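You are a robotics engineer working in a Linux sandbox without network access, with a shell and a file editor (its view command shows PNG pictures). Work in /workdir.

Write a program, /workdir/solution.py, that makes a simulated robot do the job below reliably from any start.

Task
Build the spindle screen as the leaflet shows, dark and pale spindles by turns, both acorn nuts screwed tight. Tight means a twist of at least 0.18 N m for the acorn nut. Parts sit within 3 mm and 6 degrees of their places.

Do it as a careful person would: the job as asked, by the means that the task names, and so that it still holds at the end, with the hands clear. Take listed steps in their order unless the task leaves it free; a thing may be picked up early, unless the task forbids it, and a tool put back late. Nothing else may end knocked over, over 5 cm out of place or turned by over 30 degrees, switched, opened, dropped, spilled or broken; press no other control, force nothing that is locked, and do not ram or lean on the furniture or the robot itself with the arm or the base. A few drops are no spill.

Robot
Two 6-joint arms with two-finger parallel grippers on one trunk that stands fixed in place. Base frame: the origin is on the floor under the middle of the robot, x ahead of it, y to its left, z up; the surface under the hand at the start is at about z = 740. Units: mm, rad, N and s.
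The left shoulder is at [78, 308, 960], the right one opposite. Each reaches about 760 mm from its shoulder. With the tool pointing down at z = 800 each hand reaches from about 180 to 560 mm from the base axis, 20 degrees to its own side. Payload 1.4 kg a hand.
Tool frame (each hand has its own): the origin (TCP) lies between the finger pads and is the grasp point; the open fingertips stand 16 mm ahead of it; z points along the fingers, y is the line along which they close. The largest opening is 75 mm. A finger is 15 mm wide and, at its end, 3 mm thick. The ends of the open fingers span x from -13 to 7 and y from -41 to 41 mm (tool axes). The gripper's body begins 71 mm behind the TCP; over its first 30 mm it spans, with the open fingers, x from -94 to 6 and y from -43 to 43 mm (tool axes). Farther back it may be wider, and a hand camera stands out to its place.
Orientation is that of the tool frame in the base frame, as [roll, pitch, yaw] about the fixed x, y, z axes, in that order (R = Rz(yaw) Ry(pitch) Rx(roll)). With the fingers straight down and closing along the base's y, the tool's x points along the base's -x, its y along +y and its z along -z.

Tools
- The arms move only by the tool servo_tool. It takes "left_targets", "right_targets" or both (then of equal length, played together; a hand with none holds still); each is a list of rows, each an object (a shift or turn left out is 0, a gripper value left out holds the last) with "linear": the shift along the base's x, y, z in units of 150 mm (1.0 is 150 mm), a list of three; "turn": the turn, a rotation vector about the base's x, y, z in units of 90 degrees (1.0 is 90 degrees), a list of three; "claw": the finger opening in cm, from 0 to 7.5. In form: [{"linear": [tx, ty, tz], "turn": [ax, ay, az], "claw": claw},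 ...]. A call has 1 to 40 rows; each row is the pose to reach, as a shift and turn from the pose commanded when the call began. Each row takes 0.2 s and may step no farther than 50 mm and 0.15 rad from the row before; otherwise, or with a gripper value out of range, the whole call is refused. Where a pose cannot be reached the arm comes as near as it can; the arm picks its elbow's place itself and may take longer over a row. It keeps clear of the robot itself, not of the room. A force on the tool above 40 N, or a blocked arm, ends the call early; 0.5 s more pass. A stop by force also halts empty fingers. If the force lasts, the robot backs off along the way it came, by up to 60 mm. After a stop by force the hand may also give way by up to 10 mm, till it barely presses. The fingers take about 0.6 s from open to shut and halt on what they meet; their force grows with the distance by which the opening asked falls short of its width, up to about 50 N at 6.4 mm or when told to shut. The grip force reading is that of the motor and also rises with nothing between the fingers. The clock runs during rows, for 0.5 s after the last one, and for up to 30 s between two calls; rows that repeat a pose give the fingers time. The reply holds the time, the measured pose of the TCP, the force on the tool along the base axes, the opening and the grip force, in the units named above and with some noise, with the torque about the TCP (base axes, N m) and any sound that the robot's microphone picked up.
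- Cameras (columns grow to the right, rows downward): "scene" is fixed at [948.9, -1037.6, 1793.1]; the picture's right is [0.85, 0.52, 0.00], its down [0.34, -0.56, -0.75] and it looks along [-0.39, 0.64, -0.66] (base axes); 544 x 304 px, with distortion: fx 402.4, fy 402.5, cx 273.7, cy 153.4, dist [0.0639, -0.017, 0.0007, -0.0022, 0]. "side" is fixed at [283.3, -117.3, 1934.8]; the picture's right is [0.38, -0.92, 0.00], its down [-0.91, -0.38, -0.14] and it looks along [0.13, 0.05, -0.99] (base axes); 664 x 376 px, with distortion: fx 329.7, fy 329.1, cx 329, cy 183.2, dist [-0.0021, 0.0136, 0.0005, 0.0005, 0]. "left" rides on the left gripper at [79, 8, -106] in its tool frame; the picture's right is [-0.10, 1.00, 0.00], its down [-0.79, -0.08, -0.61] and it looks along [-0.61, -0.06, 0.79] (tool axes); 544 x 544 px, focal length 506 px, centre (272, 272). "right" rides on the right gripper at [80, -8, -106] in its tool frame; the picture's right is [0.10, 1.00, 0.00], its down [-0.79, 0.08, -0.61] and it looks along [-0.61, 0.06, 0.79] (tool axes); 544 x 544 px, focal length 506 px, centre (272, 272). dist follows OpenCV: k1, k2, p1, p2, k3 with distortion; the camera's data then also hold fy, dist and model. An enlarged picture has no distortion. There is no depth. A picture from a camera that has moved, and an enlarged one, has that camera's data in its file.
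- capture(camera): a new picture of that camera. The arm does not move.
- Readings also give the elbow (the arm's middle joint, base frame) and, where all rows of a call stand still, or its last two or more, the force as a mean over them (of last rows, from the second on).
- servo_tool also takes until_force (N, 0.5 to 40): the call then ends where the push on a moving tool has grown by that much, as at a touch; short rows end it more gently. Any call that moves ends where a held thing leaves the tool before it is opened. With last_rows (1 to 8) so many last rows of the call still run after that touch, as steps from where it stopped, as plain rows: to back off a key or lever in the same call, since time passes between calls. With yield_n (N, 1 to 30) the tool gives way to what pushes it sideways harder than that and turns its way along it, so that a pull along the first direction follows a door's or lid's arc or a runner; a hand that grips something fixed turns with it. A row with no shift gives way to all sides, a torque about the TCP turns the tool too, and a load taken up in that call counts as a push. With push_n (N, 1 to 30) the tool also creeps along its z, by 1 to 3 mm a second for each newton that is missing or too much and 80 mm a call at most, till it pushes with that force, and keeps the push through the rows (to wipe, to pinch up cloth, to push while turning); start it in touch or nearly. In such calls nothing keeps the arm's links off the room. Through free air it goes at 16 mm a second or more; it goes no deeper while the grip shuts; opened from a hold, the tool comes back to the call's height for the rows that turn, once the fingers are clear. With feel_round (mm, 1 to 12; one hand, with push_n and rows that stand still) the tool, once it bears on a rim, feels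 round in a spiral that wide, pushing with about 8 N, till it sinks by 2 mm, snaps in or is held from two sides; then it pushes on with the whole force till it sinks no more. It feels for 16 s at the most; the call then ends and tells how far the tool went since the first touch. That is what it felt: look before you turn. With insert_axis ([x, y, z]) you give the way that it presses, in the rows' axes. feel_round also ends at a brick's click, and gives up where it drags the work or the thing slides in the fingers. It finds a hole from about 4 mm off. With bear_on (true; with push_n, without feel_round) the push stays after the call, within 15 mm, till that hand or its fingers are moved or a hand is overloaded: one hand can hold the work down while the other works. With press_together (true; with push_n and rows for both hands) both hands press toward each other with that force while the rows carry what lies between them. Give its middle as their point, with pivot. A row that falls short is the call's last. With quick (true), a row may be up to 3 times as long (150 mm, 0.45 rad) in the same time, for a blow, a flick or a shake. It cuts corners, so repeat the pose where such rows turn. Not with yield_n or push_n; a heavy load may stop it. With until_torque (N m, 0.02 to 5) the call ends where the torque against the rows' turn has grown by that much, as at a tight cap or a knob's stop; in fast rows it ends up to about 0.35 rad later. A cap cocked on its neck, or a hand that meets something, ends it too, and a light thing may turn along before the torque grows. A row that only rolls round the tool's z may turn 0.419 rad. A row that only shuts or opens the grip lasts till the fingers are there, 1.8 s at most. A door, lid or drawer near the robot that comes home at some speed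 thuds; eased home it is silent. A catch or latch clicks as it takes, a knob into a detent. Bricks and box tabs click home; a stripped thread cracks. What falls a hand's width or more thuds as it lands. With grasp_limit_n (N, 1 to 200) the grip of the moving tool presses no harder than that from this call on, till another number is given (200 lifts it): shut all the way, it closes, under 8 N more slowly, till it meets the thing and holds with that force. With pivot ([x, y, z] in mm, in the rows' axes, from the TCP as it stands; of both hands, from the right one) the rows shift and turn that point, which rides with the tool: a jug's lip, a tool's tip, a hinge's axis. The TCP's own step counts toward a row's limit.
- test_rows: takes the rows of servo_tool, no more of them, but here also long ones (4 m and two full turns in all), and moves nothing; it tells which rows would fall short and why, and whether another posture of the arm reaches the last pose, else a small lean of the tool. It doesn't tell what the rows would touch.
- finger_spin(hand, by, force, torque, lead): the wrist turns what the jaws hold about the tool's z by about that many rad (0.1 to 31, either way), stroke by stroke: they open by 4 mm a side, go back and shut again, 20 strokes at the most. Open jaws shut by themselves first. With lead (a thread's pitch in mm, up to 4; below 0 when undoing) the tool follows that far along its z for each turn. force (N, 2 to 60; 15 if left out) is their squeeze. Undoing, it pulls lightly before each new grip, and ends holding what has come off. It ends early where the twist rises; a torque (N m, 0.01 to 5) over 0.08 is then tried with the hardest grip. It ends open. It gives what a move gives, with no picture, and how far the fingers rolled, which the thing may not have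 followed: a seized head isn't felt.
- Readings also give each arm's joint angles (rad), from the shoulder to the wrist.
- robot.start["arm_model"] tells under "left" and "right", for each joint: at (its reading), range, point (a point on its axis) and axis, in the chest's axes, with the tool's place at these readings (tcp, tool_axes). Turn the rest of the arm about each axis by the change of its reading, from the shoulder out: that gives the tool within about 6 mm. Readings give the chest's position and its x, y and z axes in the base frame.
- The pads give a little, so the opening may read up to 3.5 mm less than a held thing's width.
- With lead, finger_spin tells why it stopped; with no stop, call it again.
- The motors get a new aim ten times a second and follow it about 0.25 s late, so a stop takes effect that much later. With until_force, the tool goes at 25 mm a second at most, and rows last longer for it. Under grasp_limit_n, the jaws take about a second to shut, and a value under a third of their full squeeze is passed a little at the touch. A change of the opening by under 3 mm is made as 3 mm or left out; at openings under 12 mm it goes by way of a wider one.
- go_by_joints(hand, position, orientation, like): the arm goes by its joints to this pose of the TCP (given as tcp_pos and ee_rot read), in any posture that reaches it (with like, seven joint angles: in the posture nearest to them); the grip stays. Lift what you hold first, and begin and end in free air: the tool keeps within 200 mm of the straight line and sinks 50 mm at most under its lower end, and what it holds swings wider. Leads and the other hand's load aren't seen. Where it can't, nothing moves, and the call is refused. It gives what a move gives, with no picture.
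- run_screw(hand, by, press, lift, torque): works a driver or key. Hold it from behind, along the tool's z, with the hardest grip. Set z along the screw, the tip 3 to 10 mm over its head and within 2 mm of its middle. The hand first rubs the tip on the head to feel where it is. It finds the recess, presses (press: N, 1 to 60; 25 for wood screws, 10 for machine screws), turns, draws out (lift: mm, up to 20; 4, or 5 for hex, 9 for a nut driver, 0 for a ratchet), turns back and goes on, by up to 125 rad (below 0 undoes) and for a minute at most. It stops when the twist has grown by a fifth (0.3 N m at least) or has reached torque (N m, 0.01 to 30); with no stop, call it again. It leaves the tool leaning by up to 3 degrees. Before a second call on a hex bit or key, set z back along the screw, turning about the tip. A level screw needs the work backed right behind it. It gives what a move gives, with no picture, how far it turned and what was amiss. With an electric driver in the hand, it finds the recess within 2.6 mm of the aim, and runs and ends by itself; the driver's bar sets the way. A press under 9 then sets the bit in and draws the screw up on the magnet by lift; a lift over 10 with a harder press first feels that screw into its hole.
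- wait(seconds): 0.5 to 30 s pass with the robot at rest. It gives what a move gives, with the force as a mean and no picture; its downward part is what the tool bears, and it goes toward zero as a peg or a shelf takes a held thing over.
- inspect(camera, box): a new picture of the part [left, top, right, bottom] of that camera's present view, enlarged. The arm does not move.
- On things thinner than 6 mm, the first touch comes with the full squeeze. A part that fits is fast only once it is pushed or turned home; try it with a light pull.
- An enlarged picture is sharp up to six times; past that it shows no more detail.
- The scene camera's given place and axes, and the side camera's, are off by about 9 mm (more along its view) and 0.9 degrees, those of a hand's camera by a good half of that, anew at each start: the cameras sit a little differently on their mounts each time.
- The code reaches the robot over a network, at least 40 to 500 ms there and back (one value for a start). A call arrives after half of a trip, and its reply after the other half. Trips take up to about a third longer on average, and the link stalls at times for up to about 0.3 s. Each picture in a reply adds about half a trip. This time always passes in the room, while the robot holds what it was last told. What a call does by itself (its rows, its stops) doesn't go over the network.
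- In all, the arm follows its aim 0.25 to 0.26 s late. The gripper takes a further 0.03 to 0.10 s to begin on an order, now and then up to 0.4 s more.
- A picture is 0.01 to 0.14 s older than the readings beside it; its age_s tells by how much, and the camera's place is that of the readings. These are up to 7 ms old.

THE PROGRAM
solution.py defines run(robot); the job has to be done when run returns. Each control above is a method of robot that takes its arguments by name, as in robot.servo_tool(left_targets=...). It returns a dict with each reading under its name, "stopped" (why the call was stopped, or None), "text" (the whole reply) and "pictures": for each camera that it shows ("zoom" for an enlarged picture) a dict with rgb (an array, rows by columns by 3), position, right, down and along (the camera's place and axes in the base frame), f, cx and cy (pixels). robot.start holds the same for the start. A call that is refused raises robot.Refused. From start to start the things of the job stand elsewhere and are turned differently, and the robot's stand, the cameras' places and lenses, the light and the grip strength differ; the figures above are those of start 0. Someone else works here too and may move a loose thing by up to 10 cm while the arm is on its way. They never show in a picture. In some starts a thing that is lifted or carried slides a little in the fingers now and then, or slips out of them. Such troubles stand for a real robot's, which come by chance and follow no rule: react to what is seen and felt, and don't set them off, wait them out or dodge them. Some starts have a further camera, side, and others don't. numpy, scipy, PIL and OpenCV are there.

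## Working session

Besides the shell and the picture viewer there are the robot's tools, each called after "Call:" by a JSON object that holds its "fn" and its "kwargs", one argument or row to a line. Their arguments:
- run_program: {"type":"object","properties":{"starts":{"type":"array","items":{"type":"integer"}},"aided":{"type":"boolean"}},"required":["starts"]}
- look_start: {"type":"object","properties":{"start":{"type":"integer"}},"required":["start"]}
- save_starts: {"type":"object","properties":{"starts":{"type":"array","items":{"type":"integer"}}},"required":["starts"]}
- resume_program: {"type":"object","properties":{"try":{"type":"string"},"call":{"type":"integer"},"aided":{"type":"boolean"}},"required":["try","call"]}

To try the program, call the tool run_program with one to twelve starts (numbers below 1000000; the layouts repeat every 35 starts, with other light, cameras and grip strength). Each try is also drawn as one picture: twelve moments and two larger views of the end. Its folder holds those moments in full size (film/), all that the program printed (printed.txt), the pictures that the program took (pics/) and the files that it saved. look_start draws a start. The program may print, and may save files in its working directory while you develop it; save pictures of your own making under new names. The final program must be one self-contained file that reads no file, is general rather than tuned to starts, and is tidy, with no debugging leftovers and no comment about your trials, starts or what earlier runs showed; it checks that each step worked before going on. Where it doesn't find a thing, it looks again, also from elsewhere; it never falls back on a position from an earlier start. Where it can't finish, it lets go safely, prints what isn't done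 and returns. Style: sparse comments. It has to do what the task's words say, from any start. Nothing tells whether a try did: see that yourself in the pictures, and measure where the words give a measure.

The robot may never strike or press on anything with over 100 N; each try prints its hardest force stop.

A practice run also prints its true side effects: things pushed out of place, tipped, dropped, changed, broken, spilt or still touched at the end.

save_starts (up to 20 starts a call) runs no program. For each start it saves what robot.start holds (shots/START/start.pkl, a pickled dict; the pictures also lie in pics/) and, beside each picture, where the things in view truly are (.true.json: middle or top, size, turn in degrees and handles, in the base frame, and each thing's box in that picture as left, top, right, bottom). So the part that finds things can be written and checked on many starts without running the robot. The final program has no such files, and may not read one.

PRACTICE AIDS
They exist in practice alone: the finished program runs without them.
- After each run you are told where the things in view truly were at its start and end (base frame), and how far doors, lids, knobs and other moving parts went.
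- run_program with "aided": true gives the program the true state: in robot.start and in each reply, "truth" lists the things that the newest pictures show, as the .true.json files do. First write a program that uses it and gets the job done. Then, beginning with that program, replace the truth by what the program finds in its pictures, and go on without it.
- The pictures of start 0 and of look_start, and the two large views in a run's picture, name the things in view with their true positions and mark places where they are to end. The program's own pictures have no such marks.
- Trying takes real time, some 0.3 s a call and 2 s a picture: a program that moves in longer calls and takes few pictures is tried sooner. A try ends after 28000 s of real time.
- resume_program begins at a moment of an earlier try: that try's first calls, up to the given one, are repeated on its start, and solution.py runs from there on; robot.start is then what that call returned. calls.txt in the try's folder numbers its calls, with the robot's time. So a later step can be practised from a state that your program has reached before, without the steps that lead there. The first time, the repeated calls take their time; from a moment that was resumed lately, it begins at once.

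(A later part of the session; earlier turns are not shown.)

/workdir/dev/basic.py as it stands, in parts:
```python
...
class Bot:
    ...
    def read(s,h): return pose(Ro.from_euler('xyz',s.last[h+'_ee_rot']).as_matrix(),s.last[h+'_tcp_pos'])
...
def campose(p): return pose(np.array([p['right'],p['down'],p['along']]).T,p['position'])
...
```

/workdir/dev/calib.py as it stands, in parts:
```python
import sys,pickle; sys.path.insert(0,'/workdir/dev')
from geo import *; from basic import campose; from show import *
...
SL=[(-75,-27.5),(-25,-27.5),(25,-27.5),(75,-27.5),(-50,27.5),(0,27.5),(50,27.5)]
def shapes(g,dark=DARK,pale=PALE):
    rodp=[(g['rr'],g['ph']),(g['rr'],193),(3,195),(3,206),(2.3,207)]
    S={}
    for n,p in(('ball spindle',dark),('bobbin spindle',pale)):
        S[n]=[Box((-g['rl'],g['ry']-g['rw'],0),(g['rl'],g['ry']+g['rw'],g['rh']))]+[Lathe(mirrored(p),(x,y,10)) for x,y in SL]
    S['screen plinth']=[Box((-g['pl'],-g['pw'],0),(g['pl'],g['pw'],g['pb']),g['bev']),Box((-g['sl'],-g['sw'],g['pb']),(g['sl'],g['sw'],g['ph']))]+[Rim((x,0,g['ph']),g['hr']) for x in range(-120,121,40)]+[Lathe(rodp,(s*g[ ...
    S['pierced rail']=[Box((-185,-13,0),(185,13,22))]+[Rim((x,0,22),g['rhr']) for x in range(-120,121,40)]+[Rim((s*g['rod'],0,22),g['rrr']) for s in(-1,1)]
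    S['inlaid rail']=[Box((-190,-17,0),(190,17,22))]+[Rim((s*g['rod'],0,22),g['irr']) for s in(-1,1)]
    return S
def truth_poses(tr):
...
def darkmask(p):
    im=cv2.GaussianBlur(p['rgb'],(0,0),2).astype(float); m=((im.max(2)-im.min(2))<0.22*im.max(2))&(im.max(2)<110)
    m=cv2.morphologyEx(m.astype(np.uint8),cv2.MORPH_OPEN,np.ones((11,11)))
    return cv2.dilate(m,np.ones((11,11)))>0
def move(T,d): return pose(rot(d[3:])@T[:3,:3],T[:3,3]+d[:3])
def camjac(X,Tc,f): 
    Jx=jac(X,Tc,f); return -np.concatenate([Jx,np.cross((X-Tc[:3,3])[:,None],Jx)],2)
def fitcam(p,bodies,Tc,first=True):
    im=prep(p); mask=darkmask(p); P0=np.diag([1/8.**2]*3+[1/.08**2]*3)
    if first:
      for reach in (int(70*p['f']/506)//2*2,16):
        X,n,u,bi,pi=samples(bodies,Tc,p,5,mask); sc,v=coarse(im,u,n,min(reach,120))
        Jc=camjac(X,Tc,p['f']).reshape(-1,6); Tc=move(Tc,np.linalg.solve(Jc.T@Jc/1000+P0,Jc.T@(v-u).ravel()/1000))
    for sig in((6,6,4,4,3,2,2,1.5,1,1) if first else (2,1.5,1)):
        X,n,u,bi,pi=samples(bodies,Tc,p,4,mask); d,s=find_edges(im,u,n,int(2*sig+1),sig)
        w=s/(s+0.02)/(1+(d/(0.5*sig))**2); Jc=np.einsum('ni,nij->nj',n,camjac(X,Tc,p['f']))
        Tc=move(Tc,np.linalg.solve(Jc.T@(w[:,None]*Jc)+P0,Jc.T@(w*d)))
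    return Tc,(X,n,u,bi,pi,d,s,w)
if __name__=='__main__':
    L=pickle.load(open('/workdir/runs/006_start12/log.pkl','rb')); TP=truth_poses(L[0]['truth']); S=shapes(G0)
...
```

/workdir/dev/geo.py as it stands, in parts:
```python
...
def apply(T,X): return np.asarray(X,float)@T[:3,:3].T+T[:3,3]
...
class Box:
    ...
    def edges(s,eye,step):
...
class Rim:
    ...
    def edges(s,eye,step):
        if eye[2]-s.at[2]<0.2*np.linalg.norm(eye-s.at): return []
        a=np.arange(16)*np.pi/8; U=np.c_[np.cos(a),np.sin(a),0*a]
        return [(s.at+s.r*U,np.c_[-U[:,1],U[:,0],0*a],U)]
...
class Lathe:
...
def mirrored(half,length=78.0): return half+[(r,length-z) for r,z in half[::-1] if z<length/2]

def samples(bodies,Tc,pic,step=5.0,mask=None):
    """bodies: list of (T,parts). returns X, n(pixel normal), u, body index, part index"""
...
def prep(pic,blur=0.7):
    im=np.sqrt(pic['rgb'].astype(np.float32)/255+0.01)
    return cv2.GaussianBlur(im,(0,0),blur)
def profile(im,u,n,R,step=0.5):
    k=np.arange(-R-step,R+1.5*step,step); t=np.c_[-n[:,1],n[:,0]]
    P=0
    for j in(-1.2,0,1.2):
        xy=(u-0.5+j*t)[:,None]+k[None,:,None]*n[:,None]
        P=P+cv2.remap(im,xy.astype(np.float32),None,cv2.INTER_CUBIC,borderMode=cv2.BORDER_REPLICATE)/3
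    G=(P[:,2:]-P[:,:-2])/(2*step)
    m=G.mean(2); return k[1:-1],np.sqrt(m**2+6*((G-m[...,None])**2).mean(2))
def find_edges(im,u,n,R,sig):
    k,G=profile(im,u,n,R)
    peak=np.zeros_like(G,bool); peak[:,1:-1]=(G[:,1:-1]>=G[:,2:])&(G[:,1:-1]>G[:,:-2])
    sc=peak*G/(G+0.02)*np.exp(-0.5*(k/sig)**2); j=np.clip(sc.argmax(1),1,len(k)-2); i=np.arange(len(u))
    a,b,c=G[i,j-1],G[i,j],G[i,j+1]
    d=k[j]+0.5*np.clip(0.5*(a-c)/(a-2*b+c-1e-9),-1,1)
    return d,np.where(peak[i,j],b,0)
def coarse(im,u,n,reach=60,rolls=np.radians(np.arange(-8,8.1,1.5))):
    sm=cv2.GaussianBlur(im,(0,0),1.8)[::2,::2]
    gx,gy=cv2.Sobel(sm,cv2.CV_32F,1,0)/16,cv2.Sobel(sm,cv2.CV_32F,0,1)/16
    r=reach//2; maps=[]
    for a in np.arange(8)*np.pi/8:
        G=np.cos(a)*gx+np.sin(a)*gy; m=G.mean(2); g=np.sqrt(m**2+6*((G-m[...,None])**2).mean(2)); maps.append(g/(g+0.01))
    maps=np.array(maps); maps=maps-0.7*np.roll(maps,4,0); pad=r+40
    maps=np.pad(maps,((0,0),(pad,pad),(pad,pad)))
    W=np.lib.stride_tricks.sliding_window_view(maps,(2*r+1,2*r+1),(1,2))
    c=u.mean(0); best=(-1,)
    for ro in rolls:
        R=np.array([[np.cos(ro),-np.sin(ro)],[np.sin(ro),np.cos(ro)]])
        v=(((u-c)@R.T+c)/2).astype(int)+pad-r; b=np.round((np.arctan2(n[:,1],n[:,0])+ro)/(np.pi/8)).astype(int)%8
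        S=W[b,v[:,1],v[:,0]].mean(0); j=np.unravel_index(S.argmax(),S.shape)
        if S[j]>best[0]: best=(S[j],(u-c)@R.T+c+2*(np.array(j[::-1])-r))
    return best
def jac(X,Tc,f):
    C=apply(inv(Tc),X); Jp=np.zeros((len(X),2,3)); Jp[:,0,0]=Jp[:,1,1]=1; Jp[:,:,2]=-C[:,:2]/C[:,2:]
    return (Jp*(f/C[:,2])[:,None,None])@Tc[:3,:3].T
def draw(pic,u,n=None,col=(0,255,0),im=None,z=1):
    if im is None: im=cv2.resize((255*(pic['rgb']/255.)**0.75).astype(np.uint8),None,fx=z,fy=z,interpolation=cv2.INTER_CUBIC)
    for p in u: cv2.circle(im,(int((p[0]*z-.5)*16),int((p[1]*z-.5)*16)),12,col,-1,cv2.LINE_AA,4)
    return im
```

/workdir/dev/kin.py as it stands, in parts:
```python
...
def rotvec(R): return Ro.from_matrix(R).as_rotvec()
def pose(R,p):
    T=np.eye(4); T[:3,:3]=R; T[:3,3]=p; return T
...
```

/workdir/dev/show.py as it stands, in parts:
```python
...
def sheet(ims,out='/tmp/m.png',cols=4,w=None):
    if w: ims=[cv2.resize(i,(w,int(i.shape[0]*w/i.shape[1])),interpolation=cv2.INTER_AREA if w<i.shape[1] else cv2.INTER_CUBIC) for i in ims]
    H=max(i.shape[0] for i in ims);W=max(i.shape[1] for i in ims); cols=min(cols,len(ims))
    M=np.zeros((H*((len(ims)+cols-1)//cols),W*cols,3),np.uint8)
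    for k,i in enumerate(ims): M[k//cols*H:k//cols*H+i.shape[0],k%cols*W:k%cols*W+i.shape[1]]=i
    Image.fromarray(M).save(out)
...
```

View /tmp/m.png

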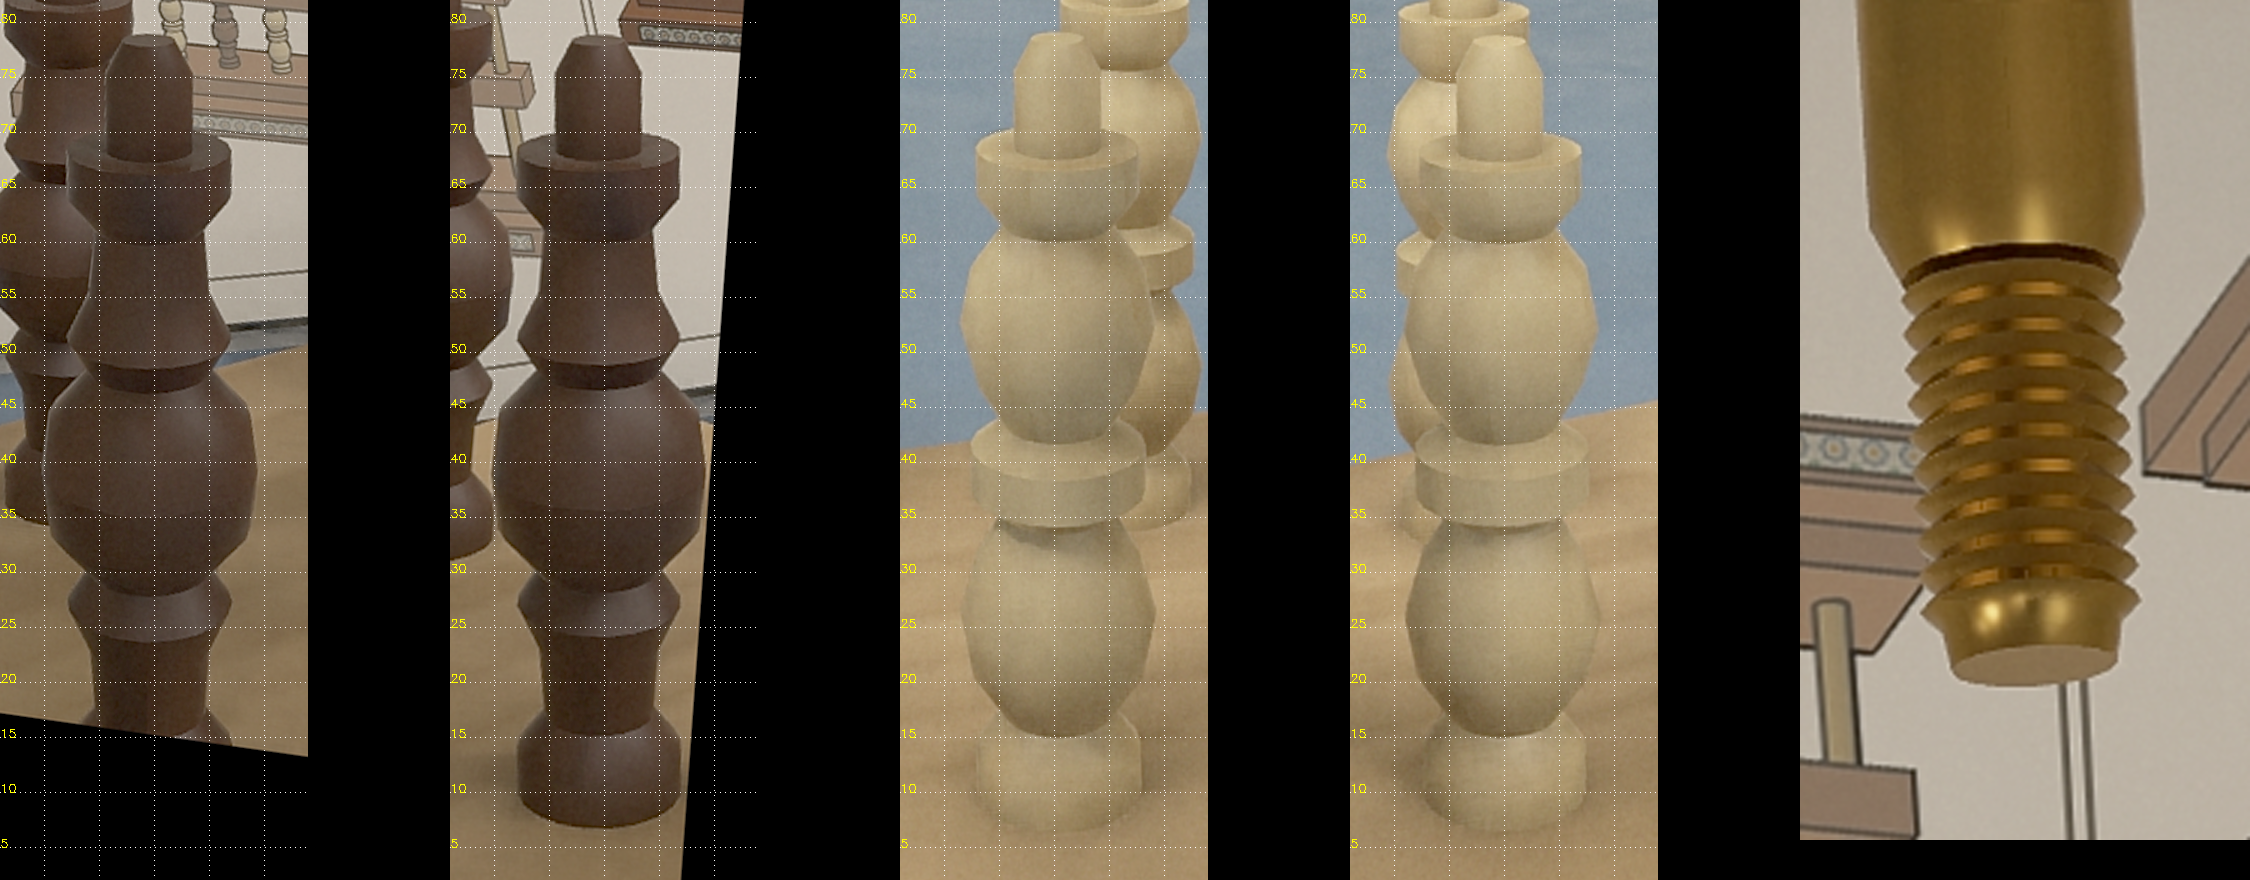

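```bash
cd /workdir; cat > dev/calib2.py <<'E'
import sys; sys.path.insert(0,'/workdir/dev')
from calib import *
from scipy.spatial import cKDTree
g=dict(rl=97,rw=50,ry=0,rh=19,ph=34,pb=20,sl=187,sw=26,rod=165,hr=4.2,rr=5,bev=3,pl=200,pw=50,rhr=4.2,rrr=5.6,irr=5.6,thr=3.9,tz=193,
 pin=3.9,tip=2.4,col=7.4,colz=13,nk=5,nkz=16,d1=5.4,d1z=24,d2=7.4,d2z=27,d3=5.5,d3z=30,d4=9,d4z=34,d5=9.6,p1=8,p1z=21.5,p2=8.7,p2z=26,p3=7.7,p3z=31,p4=5.5,p4z=35,p5=7.8,sh=9)
def shapes(g):
    end=[(g['tip'],0),(g['pin'],3),(g['pin'],g['sh']),(g['col'],g['sh']),(g['col'],g['colz']),(g['nk'],g['nkz'])]
    dark=end+[(g['d%d'%k],g['d%dz'%k]) for k in(1,2,3,4)]+[(g['d5'],39)]
    pale=end+[(g['p%d'%k],g['p%dz'%k]) for k in(1,2,3,4)]+[(g['p5'],37),(g['p5'],39)]
    rodp=[(g['rr'],g['ph']),(g['rr'],g['tz']-2),(g['thr'],g['tz']),(g['thr'],205),(3,207)]
    S={}
    for n,p in(('ball spindle',dark),('bobbin spindle',pale)):
        S[n]=[Box((-g['rl'],g['ry']-g['rw'],0),(g['rl'],g['ry']+g['rw'],g['rh']))]+[Lathe(mirrored(p),(x,y,10)) for x,y in SL]
    S['screen plinth']=[Box((-g['pl'],-g['pw'],0),(g['pl'],g['pw'],g['pb']),g['bev']),Box((-g['sl'],-g['sw'],g['pb']),(g['sl'],g['sw'],g['ph']))]+[Rim((x,0,g['ph']),g['hr']) for x in range(-120,121,40)]+[Lathe(rodp,(s*g['rod'],0,0)) for s in(-1,1)]
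    S['pierced rail']=[Box((-185,-13,0),(185,13,22))]+[Rim((x,0,22),g['rhr']) for x in range(-120,121,40)]+[Rim((s*g['rod'],0,22),g['rrr']) for s in(-1,1)]
    S['inlaid rail']=[Box((-190,-17,0),(190,17,22))]+[Rim((s*g['rod'],0,22),g['irr']) for s in(-1,1)]
    return S
def bundle(L,TP,names,keys,iters=5):
    S=shapes(g); cams=[]
    for p in L: cams.append(fitcam(p,[(TP[n],S[n]) for n in names],campose(p))[0])
    for it in range(iters):
        S=shapes(g); nk=len(keys); N=nk+3*len(names); H=np.zeros((N,N)); b=np.zeros(N); fr=[]
        Sk=[shapes({**g,k:g[k]+0.1}) for k in keys]
        for i,p in enumerate(L):
            bodies=[(TP[n],S[n]) for n in names]
            cams[i],_=fitcam(p,bodies,cams[i],False); Tc=cams[i]; sig=[4,3,2,1.5,1,1,1][it]
            X,n,u,bi,pi=samples(bodies,Tc,p,4,darkmask(p)); d,s=find_edges(prep(p),u,n,int(2*sig+1),sig); w=s/(s+0.02)/(1+(d/(0.5*sig))**2)
            fr.append(np.mean(abs(d)<.5))
            Jc=np.einsum('ni,nij->nj',n,camjac(X,Tc,p['f'])); Jg=np.zeros((len(X),N)); Jx=np.einsum('ni,nij->nj',n,jac(X,Tc,p['f']))
            for m,nm in enumerate(names):
                k=bi==m; Jg[k,nk+3*m:nk+3*m+3]=np.c_[Jx[k,:2],np.cross(X[k]-TP[nm][:3,3],Jx[k])[:,2]]
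                e=apply(inv(TP[nm]),Tc[:3,3])
                for j in np.unique(pi[k]):
                    kk=np.flatnonzero(k&(pi==j)); P0=S[nm][j]
                    for c,S2 in enumerate(Sk):
                        P=S2[nm][j]
                        if all(np.array_equal(v,P.__dict__[a]) for a,v in P0.__dict__.items()): continue
                        E=P.edges(e,4)
                        if not E: continue
                        X2=apply(TP[nm],np.vstack([a[0] for a in E])); N2=np.vstack([a[2] for a in E])@TP[nm][:3,:3].T
                        ds,ix=cKDTree(X2).query(X[kk]); Jg[kk,c]=np.clip(((X2[ix]-X[kk])*Jx[kk]).sum(1)/0.1,-1.5*np.linalg.norm(Jx[kk],axis=1),1.5*np.linalg.norm(Jx[kk],axis=1))*(ds<0.4)
            A=np.linalg.inv(Jc.T@(w[:,None]*Jc)+1e-3*np.eye(6)); B=Jg.T@(w[:,None]*Jc)
            H+=Jg.T@(w[:,None]*Jg)-B@A@B.T; b+=Jg.T@(w*d)-B@A@(Jc.T@(w*d))
        x=np.linalg.solve(H+np.diag([10]*nk+[10,10,1e5]*len(names)),b)
        for c,k in enumerate(keys): g[k]+=x[c]*1.3
        for m,nm in enumerate(names): d=x[nk+3*m:][:3]; TP[nm]=move(TP[nm],np.r_[d[:2],0,0,0,d[2]])
        print(it,round(np.median(fr),2),flush=True)
    print({k:round(float(g[k]),2) for k in keys})
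    return cams
if __name__=='__main__':
    L=pickle.load(open('/workdir/runs/006_start%s/log.pkl'%sys.argv[1],'rb')); TP=truth_poses(L[0]['truth'])
    if sys.argv[2]=='pl':
        L=[p for p in L if p['name'].startswith('pl')]; names=['screen plinth','pierced rail','inlaid rail']
        cams=bundle(L,TP,names,'ph pb sl sw rod hr rr bev rhr rrr irr thr tz'.split(),7)
    else:
        L=[p for p in L if p['name'].startswith('rack')]; names=['ball spindle','bobbin spindle']
        cams=bundle(L,TP,names,[k for k in g if k not in 'ph pb sl sw rod hr rr bev rhr rrr irr thr tz pl pw'.split()],6)
    S=shapes(g)
    sheet([draw(p,samples([(TP[n],S[n]) for n in names],T,p,5,darkmask(p))[2]) for p,T in list(zip(L,cams))[::4][:6]],'/tmp/m_%s.png'%sys.argv[2],3)
E
export OMP_NUM_THREADS=1; (time python3 dev/calib2.py 12 pl; python3 dev/calib2.py 9 pl) > /tmp/o1 2>&1 & python3 dev/calib2.py 12 rack; wait; cat /tmp/o1
```

```text
0 0.58
1 0.8
2 0.82
3 0.83
4 0.82
5 0.82
{'rl': 98.16, 'rw': 50.13, 'ry': 0.28, 'rh': 19.6, 'pin': 3.84, 'tip': 2.2, 'col': 7.31, 'colz': 13.68, 'nk': 4.85, 'nkz': 17.21, 'd1': 5.39, 'd1z': 23.07, 'd2': 7.23, 'd2z': 26.92, 'd3': 4.8, 'd3z': 29.74, 'd4': 8.94, 'd4z': 34.31, 'd5': 9.6, 'p1': 8.01, 'p1z': 21.15, 'p2': 8.95, 'p2z': 26.08, 'p3': 7.65, 'p3z': 30.45, 'p4': 4.73, 'p4z': 35.32, 'p5': 7.93, 'sh': 10.07}
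0 0.45
1 0.62
2 0.67
3 0.69
4 0.7
5 0.7
6 0.7
{'ph': 34.58, 'pb': 21.22, 'sl': 187.16, 'sw': 25.71, 'rod': 165.52, 'hr': 3.47, 'rr': 4.42, 'bev': 7.22, 'rhr': 3.85, 'rrr': 5.31, 'irr': 5.46, 'thr': 3.61, 'tz': 192.88}

real	0m40.009s
user	0m38.682s
sys	0m0.758s
0 0.45
1 0.5
2 0.55
3 0.6
4 0.62
5 0.64
6 0.64
{'ph': 33.76, 'pb': 20.37, 'sl': 185.58, 'sw': 25.64, 'rod': 163.88, 'hr': 3.59, 'rr': 4.48, 'bev': 7.21, 'rhr': 4.01, 'rrr': 5.45, 'irr': 5.68, 'thr': 3.57, 'tz': 192.21}
```

```bash
cd /workdir; sed -i 's/for x in range(-120,121,40)\]/for x in np.arange(-3,4)*g["pitch"]]/g; s/sh=9)/sh=10,pitch=40,pb2=0)/; s/^g=dict(rl=97,rw=50,ry=0,rh=19,ph=34/g=dict(rl=98,rw=50,ry=0,rh=20,ph=34/; s/rr=5,bev=3/rr=4.5,bev=5/' dev/calib2.py
sed -i "s/'ph pb sl sw rod hr rr bev rhr rrr irr thr tz'.split(),7/'ph pb sl sw rod hr rr bev rhr rrr irr thr tz pitch pl pw'.split(),7/; s/im=np.sqrt(pic\['rgb'\].astype(np.float32)\/255+0.01)/im=pic['rgb'].astype(np.float32)\/255*1.2/" dev/calib2.py dev/geo.py
export OMP_NUM_THREADS=1; (python3 dev/calib2.py 3 pl | tail -2; python3 dev/calib2.py 19 pl | tail -2) > /tmp/o1 2>&1 &  python3 dev/calib2.py 9 pl | tail -2;  python3 dev/calib2.py 12 pl | tail -2; wait; cat /tmp/o1
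```

```text
6 0.82
{'ph': 33.99, 'pb': 20.21, 'sl': 190.07, 'sw': 26.08, 'rod': 168.03, 'hr': 3.94, 'rr': 4.71, 'bev': 4.01, 'rhr': 4.33, 'rrr': 5.47, 'irr': 5.64, 'thr': 3.71, 'tz': 193.04, 'pitch': 42.01, 'pl': 199.79, 'pw': 49.74}
6 0.9
{'ph': 33.94, 'pb': 20.36, 'sl': 189.99, 'sw': 26.11, 'rod': 168.04, 'hr': 3.9, 'rr': 4.68, 'bev': 6.52, 'rhr': 4.19, 'rrr': 5.43, 'irr': 5.58, 'thr': 3.76, 'tz': 193.09, 'pitch': 42.01, 'pl': 200.08, 'pw': 50.76}
6 0.92
{'ph': 33.72, 'pb': 19.99, 'sl': 190.09, 'sw': 26.09, 'rod': 168.03, 'hr': 4.03, 'rr': 4.73, 'bev': 6.4, 'rhr': 4.33, 'rrr': 5.55, 'irr': 5.66, 'thr': 3.75, 'tz': 193.18, 'pitch': 42.02, 'pl': 200.35, 'pw': 50.85}
6 0.9
{'ph': 33.97, 'pb': 20.18, 'sl': 190.08, 'sw': 26.04, 'rod': 168.08, 'hr': 3.94, 'rr': 4.7, 'bev': 5.64, 'rhr': 4.27, 'rrr': 5.46, 'irr': 5.67, 'thr': 3.72, 'tz': 193.12, 'pitch': 42.01, 'pl': 200.23, 'pw': 50.48}
```

View /tmp/m_pl.png

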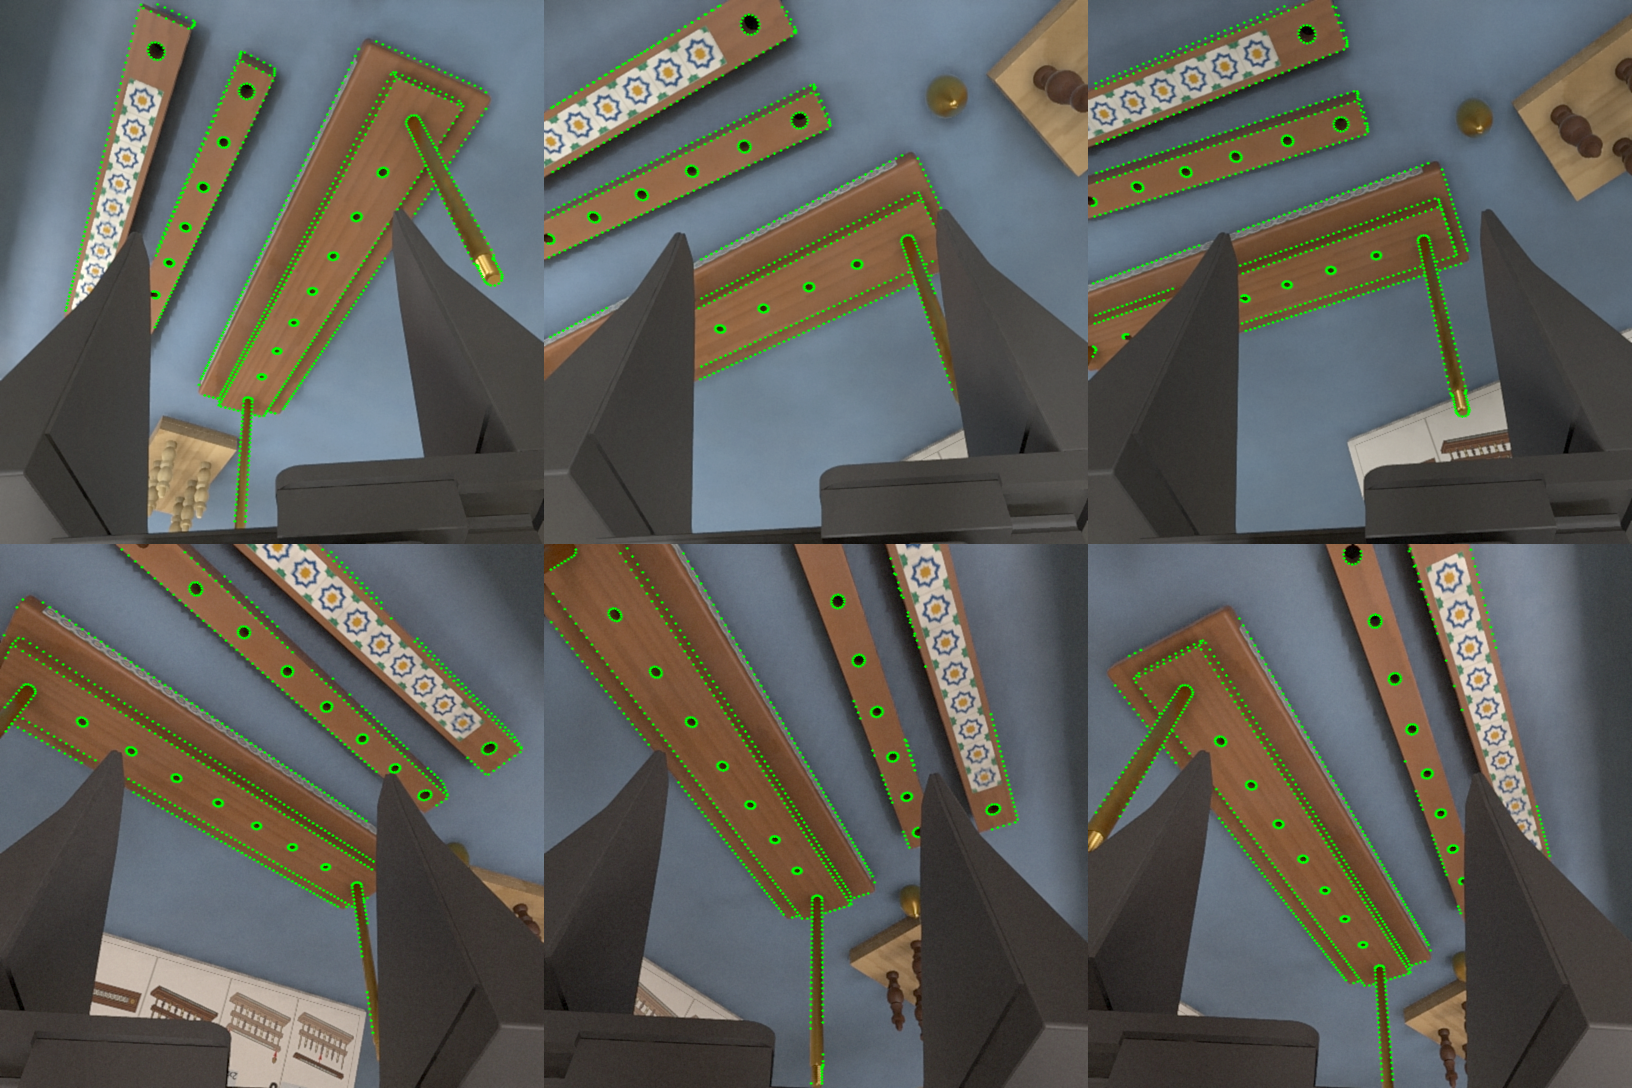

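```bash
cd /workdir
python3 - <<'E'
import re
s=open('dev/geo.py').read()
s=s.replace("im=pic['rgb'].astype(np.float32)/255*1.2","im=(pic['rgb'].astype(np.float32)/255)**2.2")
s=s.replace("    G=(P[:,2:]-P[:,:-2])/(2*step)\n","    G=(P[:,2:]-P[:,:-2])/(2*step)/(1.8*(np.maximum(P,0).mean((1,2))+0.004)**0.55)[:,None,None]\n")
s=s.replace("sm=cv2.GaussianBlur(im,(0,0),1.8)[::2,::2]","sm=cv2.GaussianBlur(im,(0,0),1.8)[::2,::2]**0.35")
open('dev/geo.py','w').write(s)
s=open('dev/calib2.py').read()
s=s.replace("sl=187,sw=26,rod=165","sl=190,sw=26,rod=168").replace("pitch=40","pitch=42").replace("rr=4.5,bev=5","rr=5,bev=4")
s=s.replace("colz=13,nk=5,nkz=16,d1=5.4,d1z=24,d2=7.4,d2z=27,d3=5.5,d3z=30","colz=13.7,nk=5,nkz=17.2,d1=5.4,d1z=23,d2=7.4,d2z=27,d3=5,d3z=29.7").replace("p4=5.5","p4=4.8")
s=s.replace("    if sys.argv[2]=='pl':","""    if sys.argv[2]=='all':
        L=[p for p in L if p['name'][:2] in('pl','ra','bl') and 'z' not in p['name']]; names=list(shapes(g))
        cams=bundle(L,TP,names,[],5); pickle.dump([(p['name'],p['cam'],p['state'],p['cmd'],campose(p),T) for p,T in zip(L,cams)],open('/tmp/cams%s.pkl'%sys.argv[1],'wb'))
    elif sys.argv[2]=='pl':""")
open('dev/calib2.py','w').write(s)
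E
export OMP_NUM_THREADS=1; (python3 dev/calib2.py 3 pl | tail -2; python3 dev/calib2.py 19 pl | tail -2; python3 dev/calib2.py 3 all | tail -2;python3 dev/calib2.py 9 all | tail -2; python3 dev/calib2.py 19 all | tail -2 ) > /tmp/o1 2>&1 &  python3 dev/calib2.py 3 rack | tail -2; python3 dev/calib2.py 12 all | tail -2; wait; cat /tmp/o1
```

```text
5 0.86
{'rl': 98.04, 'rw': 50.06, 'ry': 0.2, 'rh': 19.58, 'pin': 3.95, 'tip': 2.35, 'col': 7.43, 'colz': 13.83, 'nk': 5.01, 'nkz': 17.6, 'd1': 5.55, 'd1z': 22.95, 'd2': 7.41, 'd2z': 26.99, 'd3': 5.11, 'd3z': 29.58, 'd4': 9.08, 'd4z': 34.0, 'd5': 9.76, 'p1': 7.99, 'p1z': 21.02, 'p2': 8.92, 'p2z': 26.02, 'p3': 7.62, 'p3z': 30.82, 'p4': 4.78, 'p4z': 34.98, 'p5': 7.95, 'sh': 9.96, 'pitch': 42.0, 'pb2': 0.0}
4 0.89
{}
6 0.91
{'ph': 33.64, 'pb': 19.89, 'sl': 190.11, 'sw': 26.09, 'rod': 168.06, 'hr': 4.18, 'rr': 4.92, 'bev': 5.67, 'rhr': 4.46, 'rrr': 5.68, 'irr': 5.82, 'thr': 4.0, 'tz': 193.17, 'pitch': 42.02, 'pl': 200.36, 'pw': 50.68}
6 0.9
{'ph': 33.9, 'pb': 20.16, 'sl': 190.07, 'sw': 26.02, 'rod': 168.07, 'hr': 4.16, 'rr': 4.93, 'bev': 5.04, 'rhr': 4.45, 'rrr': 5.65, 'irr': 5.87, 'thr': 3.93, 'tz': 193.1, 'pitch': 42.01, 'pl': 200.19, 'pw': 50.37}
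4 0.89
{}
4 0.86
{}
4 0.86
{}
```

```bash
cd /workdir
cat > /tmp/a.py <<'E'
import sys; sys.path.insert(0,'/workdir/dev')
from calib import *
np.set_printoptions(linewidth=200,suppress=True,precision=2)
for st in (12,3,9,19):
  start=pickle.load(open(f'/workdir/runs/006_start{st}/start.pkl','rb')); D=pickle.load(open(f'/tmp/cams{st}.pkl','rb'))
  for h in('left','right'):
    k=Kin(start,h); rows=[]
    for nm,cam,state,cmd,T0,T in D:
        if cam!=h: continue
        Tr=pose(Ro.from_euler('xyz',state[h+'_ee_rot']).as_matrix(),state[h+'_tcp_pos'])
        C=inv(Tr)@T0
        q=np.array(state[h+'_joint angles'])[J]; F,Jc,P=k.fk(q,True); qc,_=k.ik(cmd[h],q)
        Tt=T@inv(C); e=np.r_[Tt[:3,3]-Tr[:3,3],rotvec(Tt[:3,:3]@Tr[:3,:3].T)]
        A=Jc[3:].T; 
        tau=sum(m*np.array([np.cross(c-P[j],[0,0,-1])@A[j]*(j<=jj) for j in range(6)]) for m,c,jj in((1.2,(P[1]+P[2])/2,1),(1.2,(P[2]+P[3])/2,2),(0.4,P[4],3),(1.0,apply(F,[-45,0,-100]),5)))*0.00981
        M=np.zeros((6,6)); M[:3,:3]=M[3:,3:]=F[:3,:3]
        rows.append((nm,e,Jc,M,tau,qc-q,q))
    W=np.array([1,1,1,200,200,200.])
    for mode in range(3):
        def design(r): return np.hstack([r[2],r[3]]+([r[2][:,1:4]*r[4][1:4]] if mode>0 else [])+([r[2]*np.tanh(r[5]/0.002)] if mode>1 else []))
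        A=np.array([design(r)*W[:,None] for r in rows]); y=np.array([r[1]*W for r in rows]); w=np.ones(len(rows))
        pr=np.r_[[1/.05]*6,[1/5.]*3,[1/.01]*3,[1/.02]*9][:A.shape[2]]*0.5
        for _ in range(5):
            x=np.linalg.lstsq(np.vstack([(A*w[:,None,None]).reshape(-1,A.shape[2]),np.diag(pr)]),np.r_[(y*w[:,None]).ravel(),0*pr],rcond=None)[0]
            res=y-A@x; w=1/np.sqrt(1+(res**2).sum(1)/9)
        print(st,h[0],mode,'res',np.median(abs(res),0)*1.5,'dq',np.degrees(x[:6]),'cam',x[6:9],np.degrees(x[9:12]),np.degrees(x[12:]))
        if mode==1 and st==12:
            for r,e in list(zip(rows,res))[-7:]: print('    ',r[0],e,np.degrees(np.linalg.solve(r[2],e/W)),np.degrees(r[5]))
E
python3 /tmp/a.py
```

```text
12 l 0 res [1.84 3.35 1.3  2.13 0.79 0.8 ] dq [-1.05  1.07 -2.03  4.01 -0.24  0.15] cam [-0.63  1.69  1.61] [-0.56 -0.34 -0.02] []
12 l 1 res [1.37 3.25 0.89 2.23 0.75 0.78] dq [-1.14  1.48 -6.62  4.22 -0.37  0.06] cam [-0.57  1.55  3.41] [-0.72 -0.41 -0.02] [-0.04  0.78  0.94]
     pll11 [ 0.39  2.07  0.73  1.43  0.21 -0.54] [-0.15  0.08 -0.24  0.46  0.26 -0.33] [-0.09 -0.25  0.53 -0.84 -0.16  0.25]
     bll0 [1.41 3.13 0.31 1.55 0.4  0.29] [-0.41  0.18 -0.26  0.45  0.25 -0.35] [ 0.03 -0.48  0.41 -0.55 -0.16  0.13]
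     bll1 [ 0.22  1.36  0.83  1.22 -0.09 -0.66] [-0.04  0.05 -0.24  0.38  0.27 -0.26] [ 0.03  0.15  0.13 -0.04 -0.16 -0.38]
     bll2 [ 1.26  3.21  0.86  1.26 -0.04  0.36] [-0.4   0.   -0.18  0.39  0.26 -0.33] [ 0.03  0.15  0.01 -0.04 -0.16  0.25]
     bll3 [ 0.41  1.33  0.36  1.34  0.13 -0.62] [-0.06  0.15 -0.25  0.37  0.26 -0.26] [-0.2  -0.37  0.53 -0.04 -0.16 -0.56]
     bll4 [ 0.15  1.45  0.3   1.51  0.45 -0.6 ] [-0.06  0.18 -0.27  0.46  0.24 -0.25] [-0.09 -0.14  0.13 -0.44 -0.16 -0.56]
     bll5 [ 0.21  1.27  0.34  1.18 -0.09 -0.61] [-0.03  0.04 -0.12  0.26  0.26 -0.23] [-0.09 -0.14  0.01  0.42 -0.16 -0.56]
12 l 2 res [1.56 2.29 0.78 0.44 1.02 0.5 ] dq [-1.05  1.45 -7.2   3.94 -0.39  0.16] cam [0.47 1.33 1.68] [-0.53 -0.16 -0.02] [-0.04  0.97 -0.01 -0.13 -0.06 -0.05 -0.14 -0.57  0.06]
12 r 0 res [1.17 2.75 1.5  1.03 0.53 0.72] dq [ 0.01  0.65 -0.69  2.39  0.4   0.34] cam [-3.03  3.29  1.71] [ 0.05 -0.48 -0.02] []
12 r 1 res [1.1  2.53 1.65 0.91 0.56 0.72] dq [-0.03  0.79 -2.59  2.51  0.4   0.31] cam [-2.91  3.56  2.68] [ 0.05 -0.51 -0.02] [-0.02  0.32  0.4 ]
     plr11 [-0.11  0.21 -0.49 -0.19  0.28  0.25] [ 0.03  0.1  -0.02  0.01 -0.03 -0.04] [ 0.16  0.27 -0.1  -0.19  0.47  0.87]
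     blr0 [ 0.41 -0.17 -1.39 -0.66  0.56 -0.51] [-0.07  0.23  0.01  0.01  0.    0.07] [ 0.28 -0.13 -0.15 -0.19  0.41  0.58]
     blr1 [-0.92  0.94 -0.61 -0.23  0.17  0.37] [ 0.21  0.11 -0.   -0.01  0.01  0.11] [ 0.11  0.55 -0.5  -0.08  0.29 -0.33]
     blr2 [-0.89  0.7  -1.4  -0.55  0.47  0.34] [ 0.18  0.17  0.1  -0.05  0.    0.08] [ 0.11 -0.13 -0.15 -0.19  0.29 -0.33]
     blr3 [ 0.73 -0.29 -0.72 -0.19  0.12 -0.53] [-0.12  0.09  0.04 -0.07  0.01  0.03] [ 0.11  0.32 -0.38  0.38  0.3   0.3 ]
     blr4 [ 0.63 -0.45 -1.07 -0.41  0.36 -0.4 ] [-0.13  0.13  0.08 -0.05 -0.01 -0.01] [ 0.11  0.04  0.02 -0.31  0.29  0.3 ]
     blr5 [ 0.62 -0.06 -1.12 -0.23  0.22 -0.5 ] [-0.09  0.13  0.08 -0.12 -0.    0.05] [-0.01  0.15 -0.27  0.38  0.29  0.18]
12 r 2 res [1.03 2.18 1.74 0.86 0.62 0.75] dq [-0.07  0.69 -2.8   2.62  0.42  0.28] cam [-3.3   3.8   2.78] [ 0.01 -0.58 -0.03] [-0.01  0.37  0.31  0.11  0.01  0.07 -0.05 -0.04  0.08]
3 l 0 res [1.26 3.37 1.17 0.71 0.45 0.53] dq [-0.37 -0.89  0.88 -2.86 -0.72  0.24] cam [ 4.86 -4.51 -5.11] [ 0.01 -0.32  0.04] []
3 l 1 res [1.29 3.24 1.12 0.75 0.44 0.53] dq [-0.32 -0.89  0.07 -2.83 -0.73  0.29] cam [ 4.82 -4.18 -6.1 ] [ 0.   -0.32  0.03] [-0.    0.2  -0.74]
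3 l 2 res [1.19 3.29 1.09 1.05 0.57 0.47] dq [-0.3  -1.16  0.9  -2.85 -0.67  0.31] cam [ 4.83 -3.92 -6.23] [ 0.03 -0.31  0.03] [ 0.03  0.06 -0.84 -0.06 -0.09 -0.01 -0.04  0.09 -0.07]
3 r 0 res [1.22 0.89 0.53 0.51 0.31 0.61] dq [-0.    0.44 -0.62  1.16  0.21  0.63] cam [-0.09  0.05 -8.17] [-0.12 -0.66  0.02] []
3 r 1 res [0.87 0.76 0.53 0.51 0.34 0.61] dq [-0.03  0.   -3.58  1.38  0.23  0.61] cam [ 0.13  0.38 -6.47] [-0.14 -0.64  0.02] [0.05 0.5  0.45]
3 r 2 res [0.69 0.64 0.52 0.45 0.21 0.38] dq [-0.08 -0.11 -4.09  1.58  0.26  0.58] cam [ 0.11  0.66 -6.17] [-0.17 -0.73  0.02] [ 0.07  0.57  0.36 -0.1  -0.06 -0.04 -0.05 -0.11  0.01]
9 l 0 res [2.64 5.22 2.1  1.99 0.61 0.45] dq [-0.65  2.63 -2.36  4.15  0.62  1.22] cam [-6.86  6.95 -4.57] [-0.01  0.18 -0.12] []
9 l 1 res [2.16 4.88 1.48 1.94 0.75 0.43] dq [ -0.67   3.91 -10.46   4.86   0.76   1.2 ] cam [-6.45  6.24 -0.72] [ 0.13  0.04 -0.11] [-0.12  1.31  1.23]
9 l 2 res [1.74 5.16 1.38 1.78 0.76 0.51] dq [-0.66  3.75 -9.84  5.09  0.82  1.2 ] cam [-6.51  5.87  0.05] [ 0.15  0.01 -0.11] [-0.1   1.15  1.26  0.1  -0.02  0.08 -0.06 -0.08 -0.  ]
9 r 0 res [1.21 4.29 0.98 0.58 0.43 0.58] dq [-0.18  1.02 -1.34  2.8   0.24  2.18] cam [-6.58 -5.01  0.98] [ 0.53 -0.26  0.14] []
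9 r 1 res [0.95 3.96 0.5  0.46 0.59 0.56] dq [-0.27  1.94 -5.15  3.06  0.16  2.08] cam [-6.56 -4.76  2.86] [ 0.63 -0.27  0.13] [-0.12  0.66  0.51]
9 r 2 res [1.16 2.99 0.58 0.48 0.39 0.75] dq [-0.24  1.99 -5.75  3.3   0.17  2.02] cam [-6.77 -4.87  2.76] [ 0.74 -0.57  0.13] [-0.1   0.73  0.7  -0.32 -0.04  0.02 -0.02 -0.28  0.01]
19 l 0 res [0.99 2.71 1.34 1.57 0.51 0.43] dq [ 0.2   1.26 -1.13  3.12  1.21 -0.18] cam [-6.41  1.92  0.12] [-0.31 -1.16 -0.01] []
19 l 1 res [0.7  2.7  1.14 1.55 0.51 0.42] dq [ 0.13  1.22 -2.93  3.18  1.15 -0.25] cam [-6.09  1.69  1.46] [-0.37 -1.15 -0.01] [0.01 0.28 0.77]
19 l 2 res [1.17 2.8  1.39 1.3  0.92 0.38] dq [ 0.11  1.23 -2.22  3.21  1.03 -0.23] cam [-6.04  1.57  1.48] [-0.35 -1.13 -0.01] [ 0.01  0.13  0.73 -0.12 -0.08 -0.06 -0.01 -0.36  0.03]
19 r 0 res [2.51 7.1  1.42 1.63 0.61 0.55] dq [-0.64  1.44 -0.97  2.68 -0.35 -1.67] cam [-0.69 -4.79 -0.21] [ 0.1   0.07 -0.02] []
19 r 1 res [2.45 7.01 0.78 1.64 0.39 0.56] dq [-0.67  2.51 -4.67  3.18 -0.37 -1.69] cam [ 0.02 -4.33  2.04] [ 0.12 -0.06 -0.02] [-0.11  0.54  0.73]
19 r 2 res [2.06 6.41 0.8  0.74 0.92 0.7 ] dq [-0.53  2.52 -5.15  3.51 -0.3  -1.56] cam [-1.99 -4.94  1.33] [ 0.08 -0.62 -0.01] [-0.11  0.68  0.29  0.05 -0.11  0.03  0.09 -0.56 -0.  ]
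```

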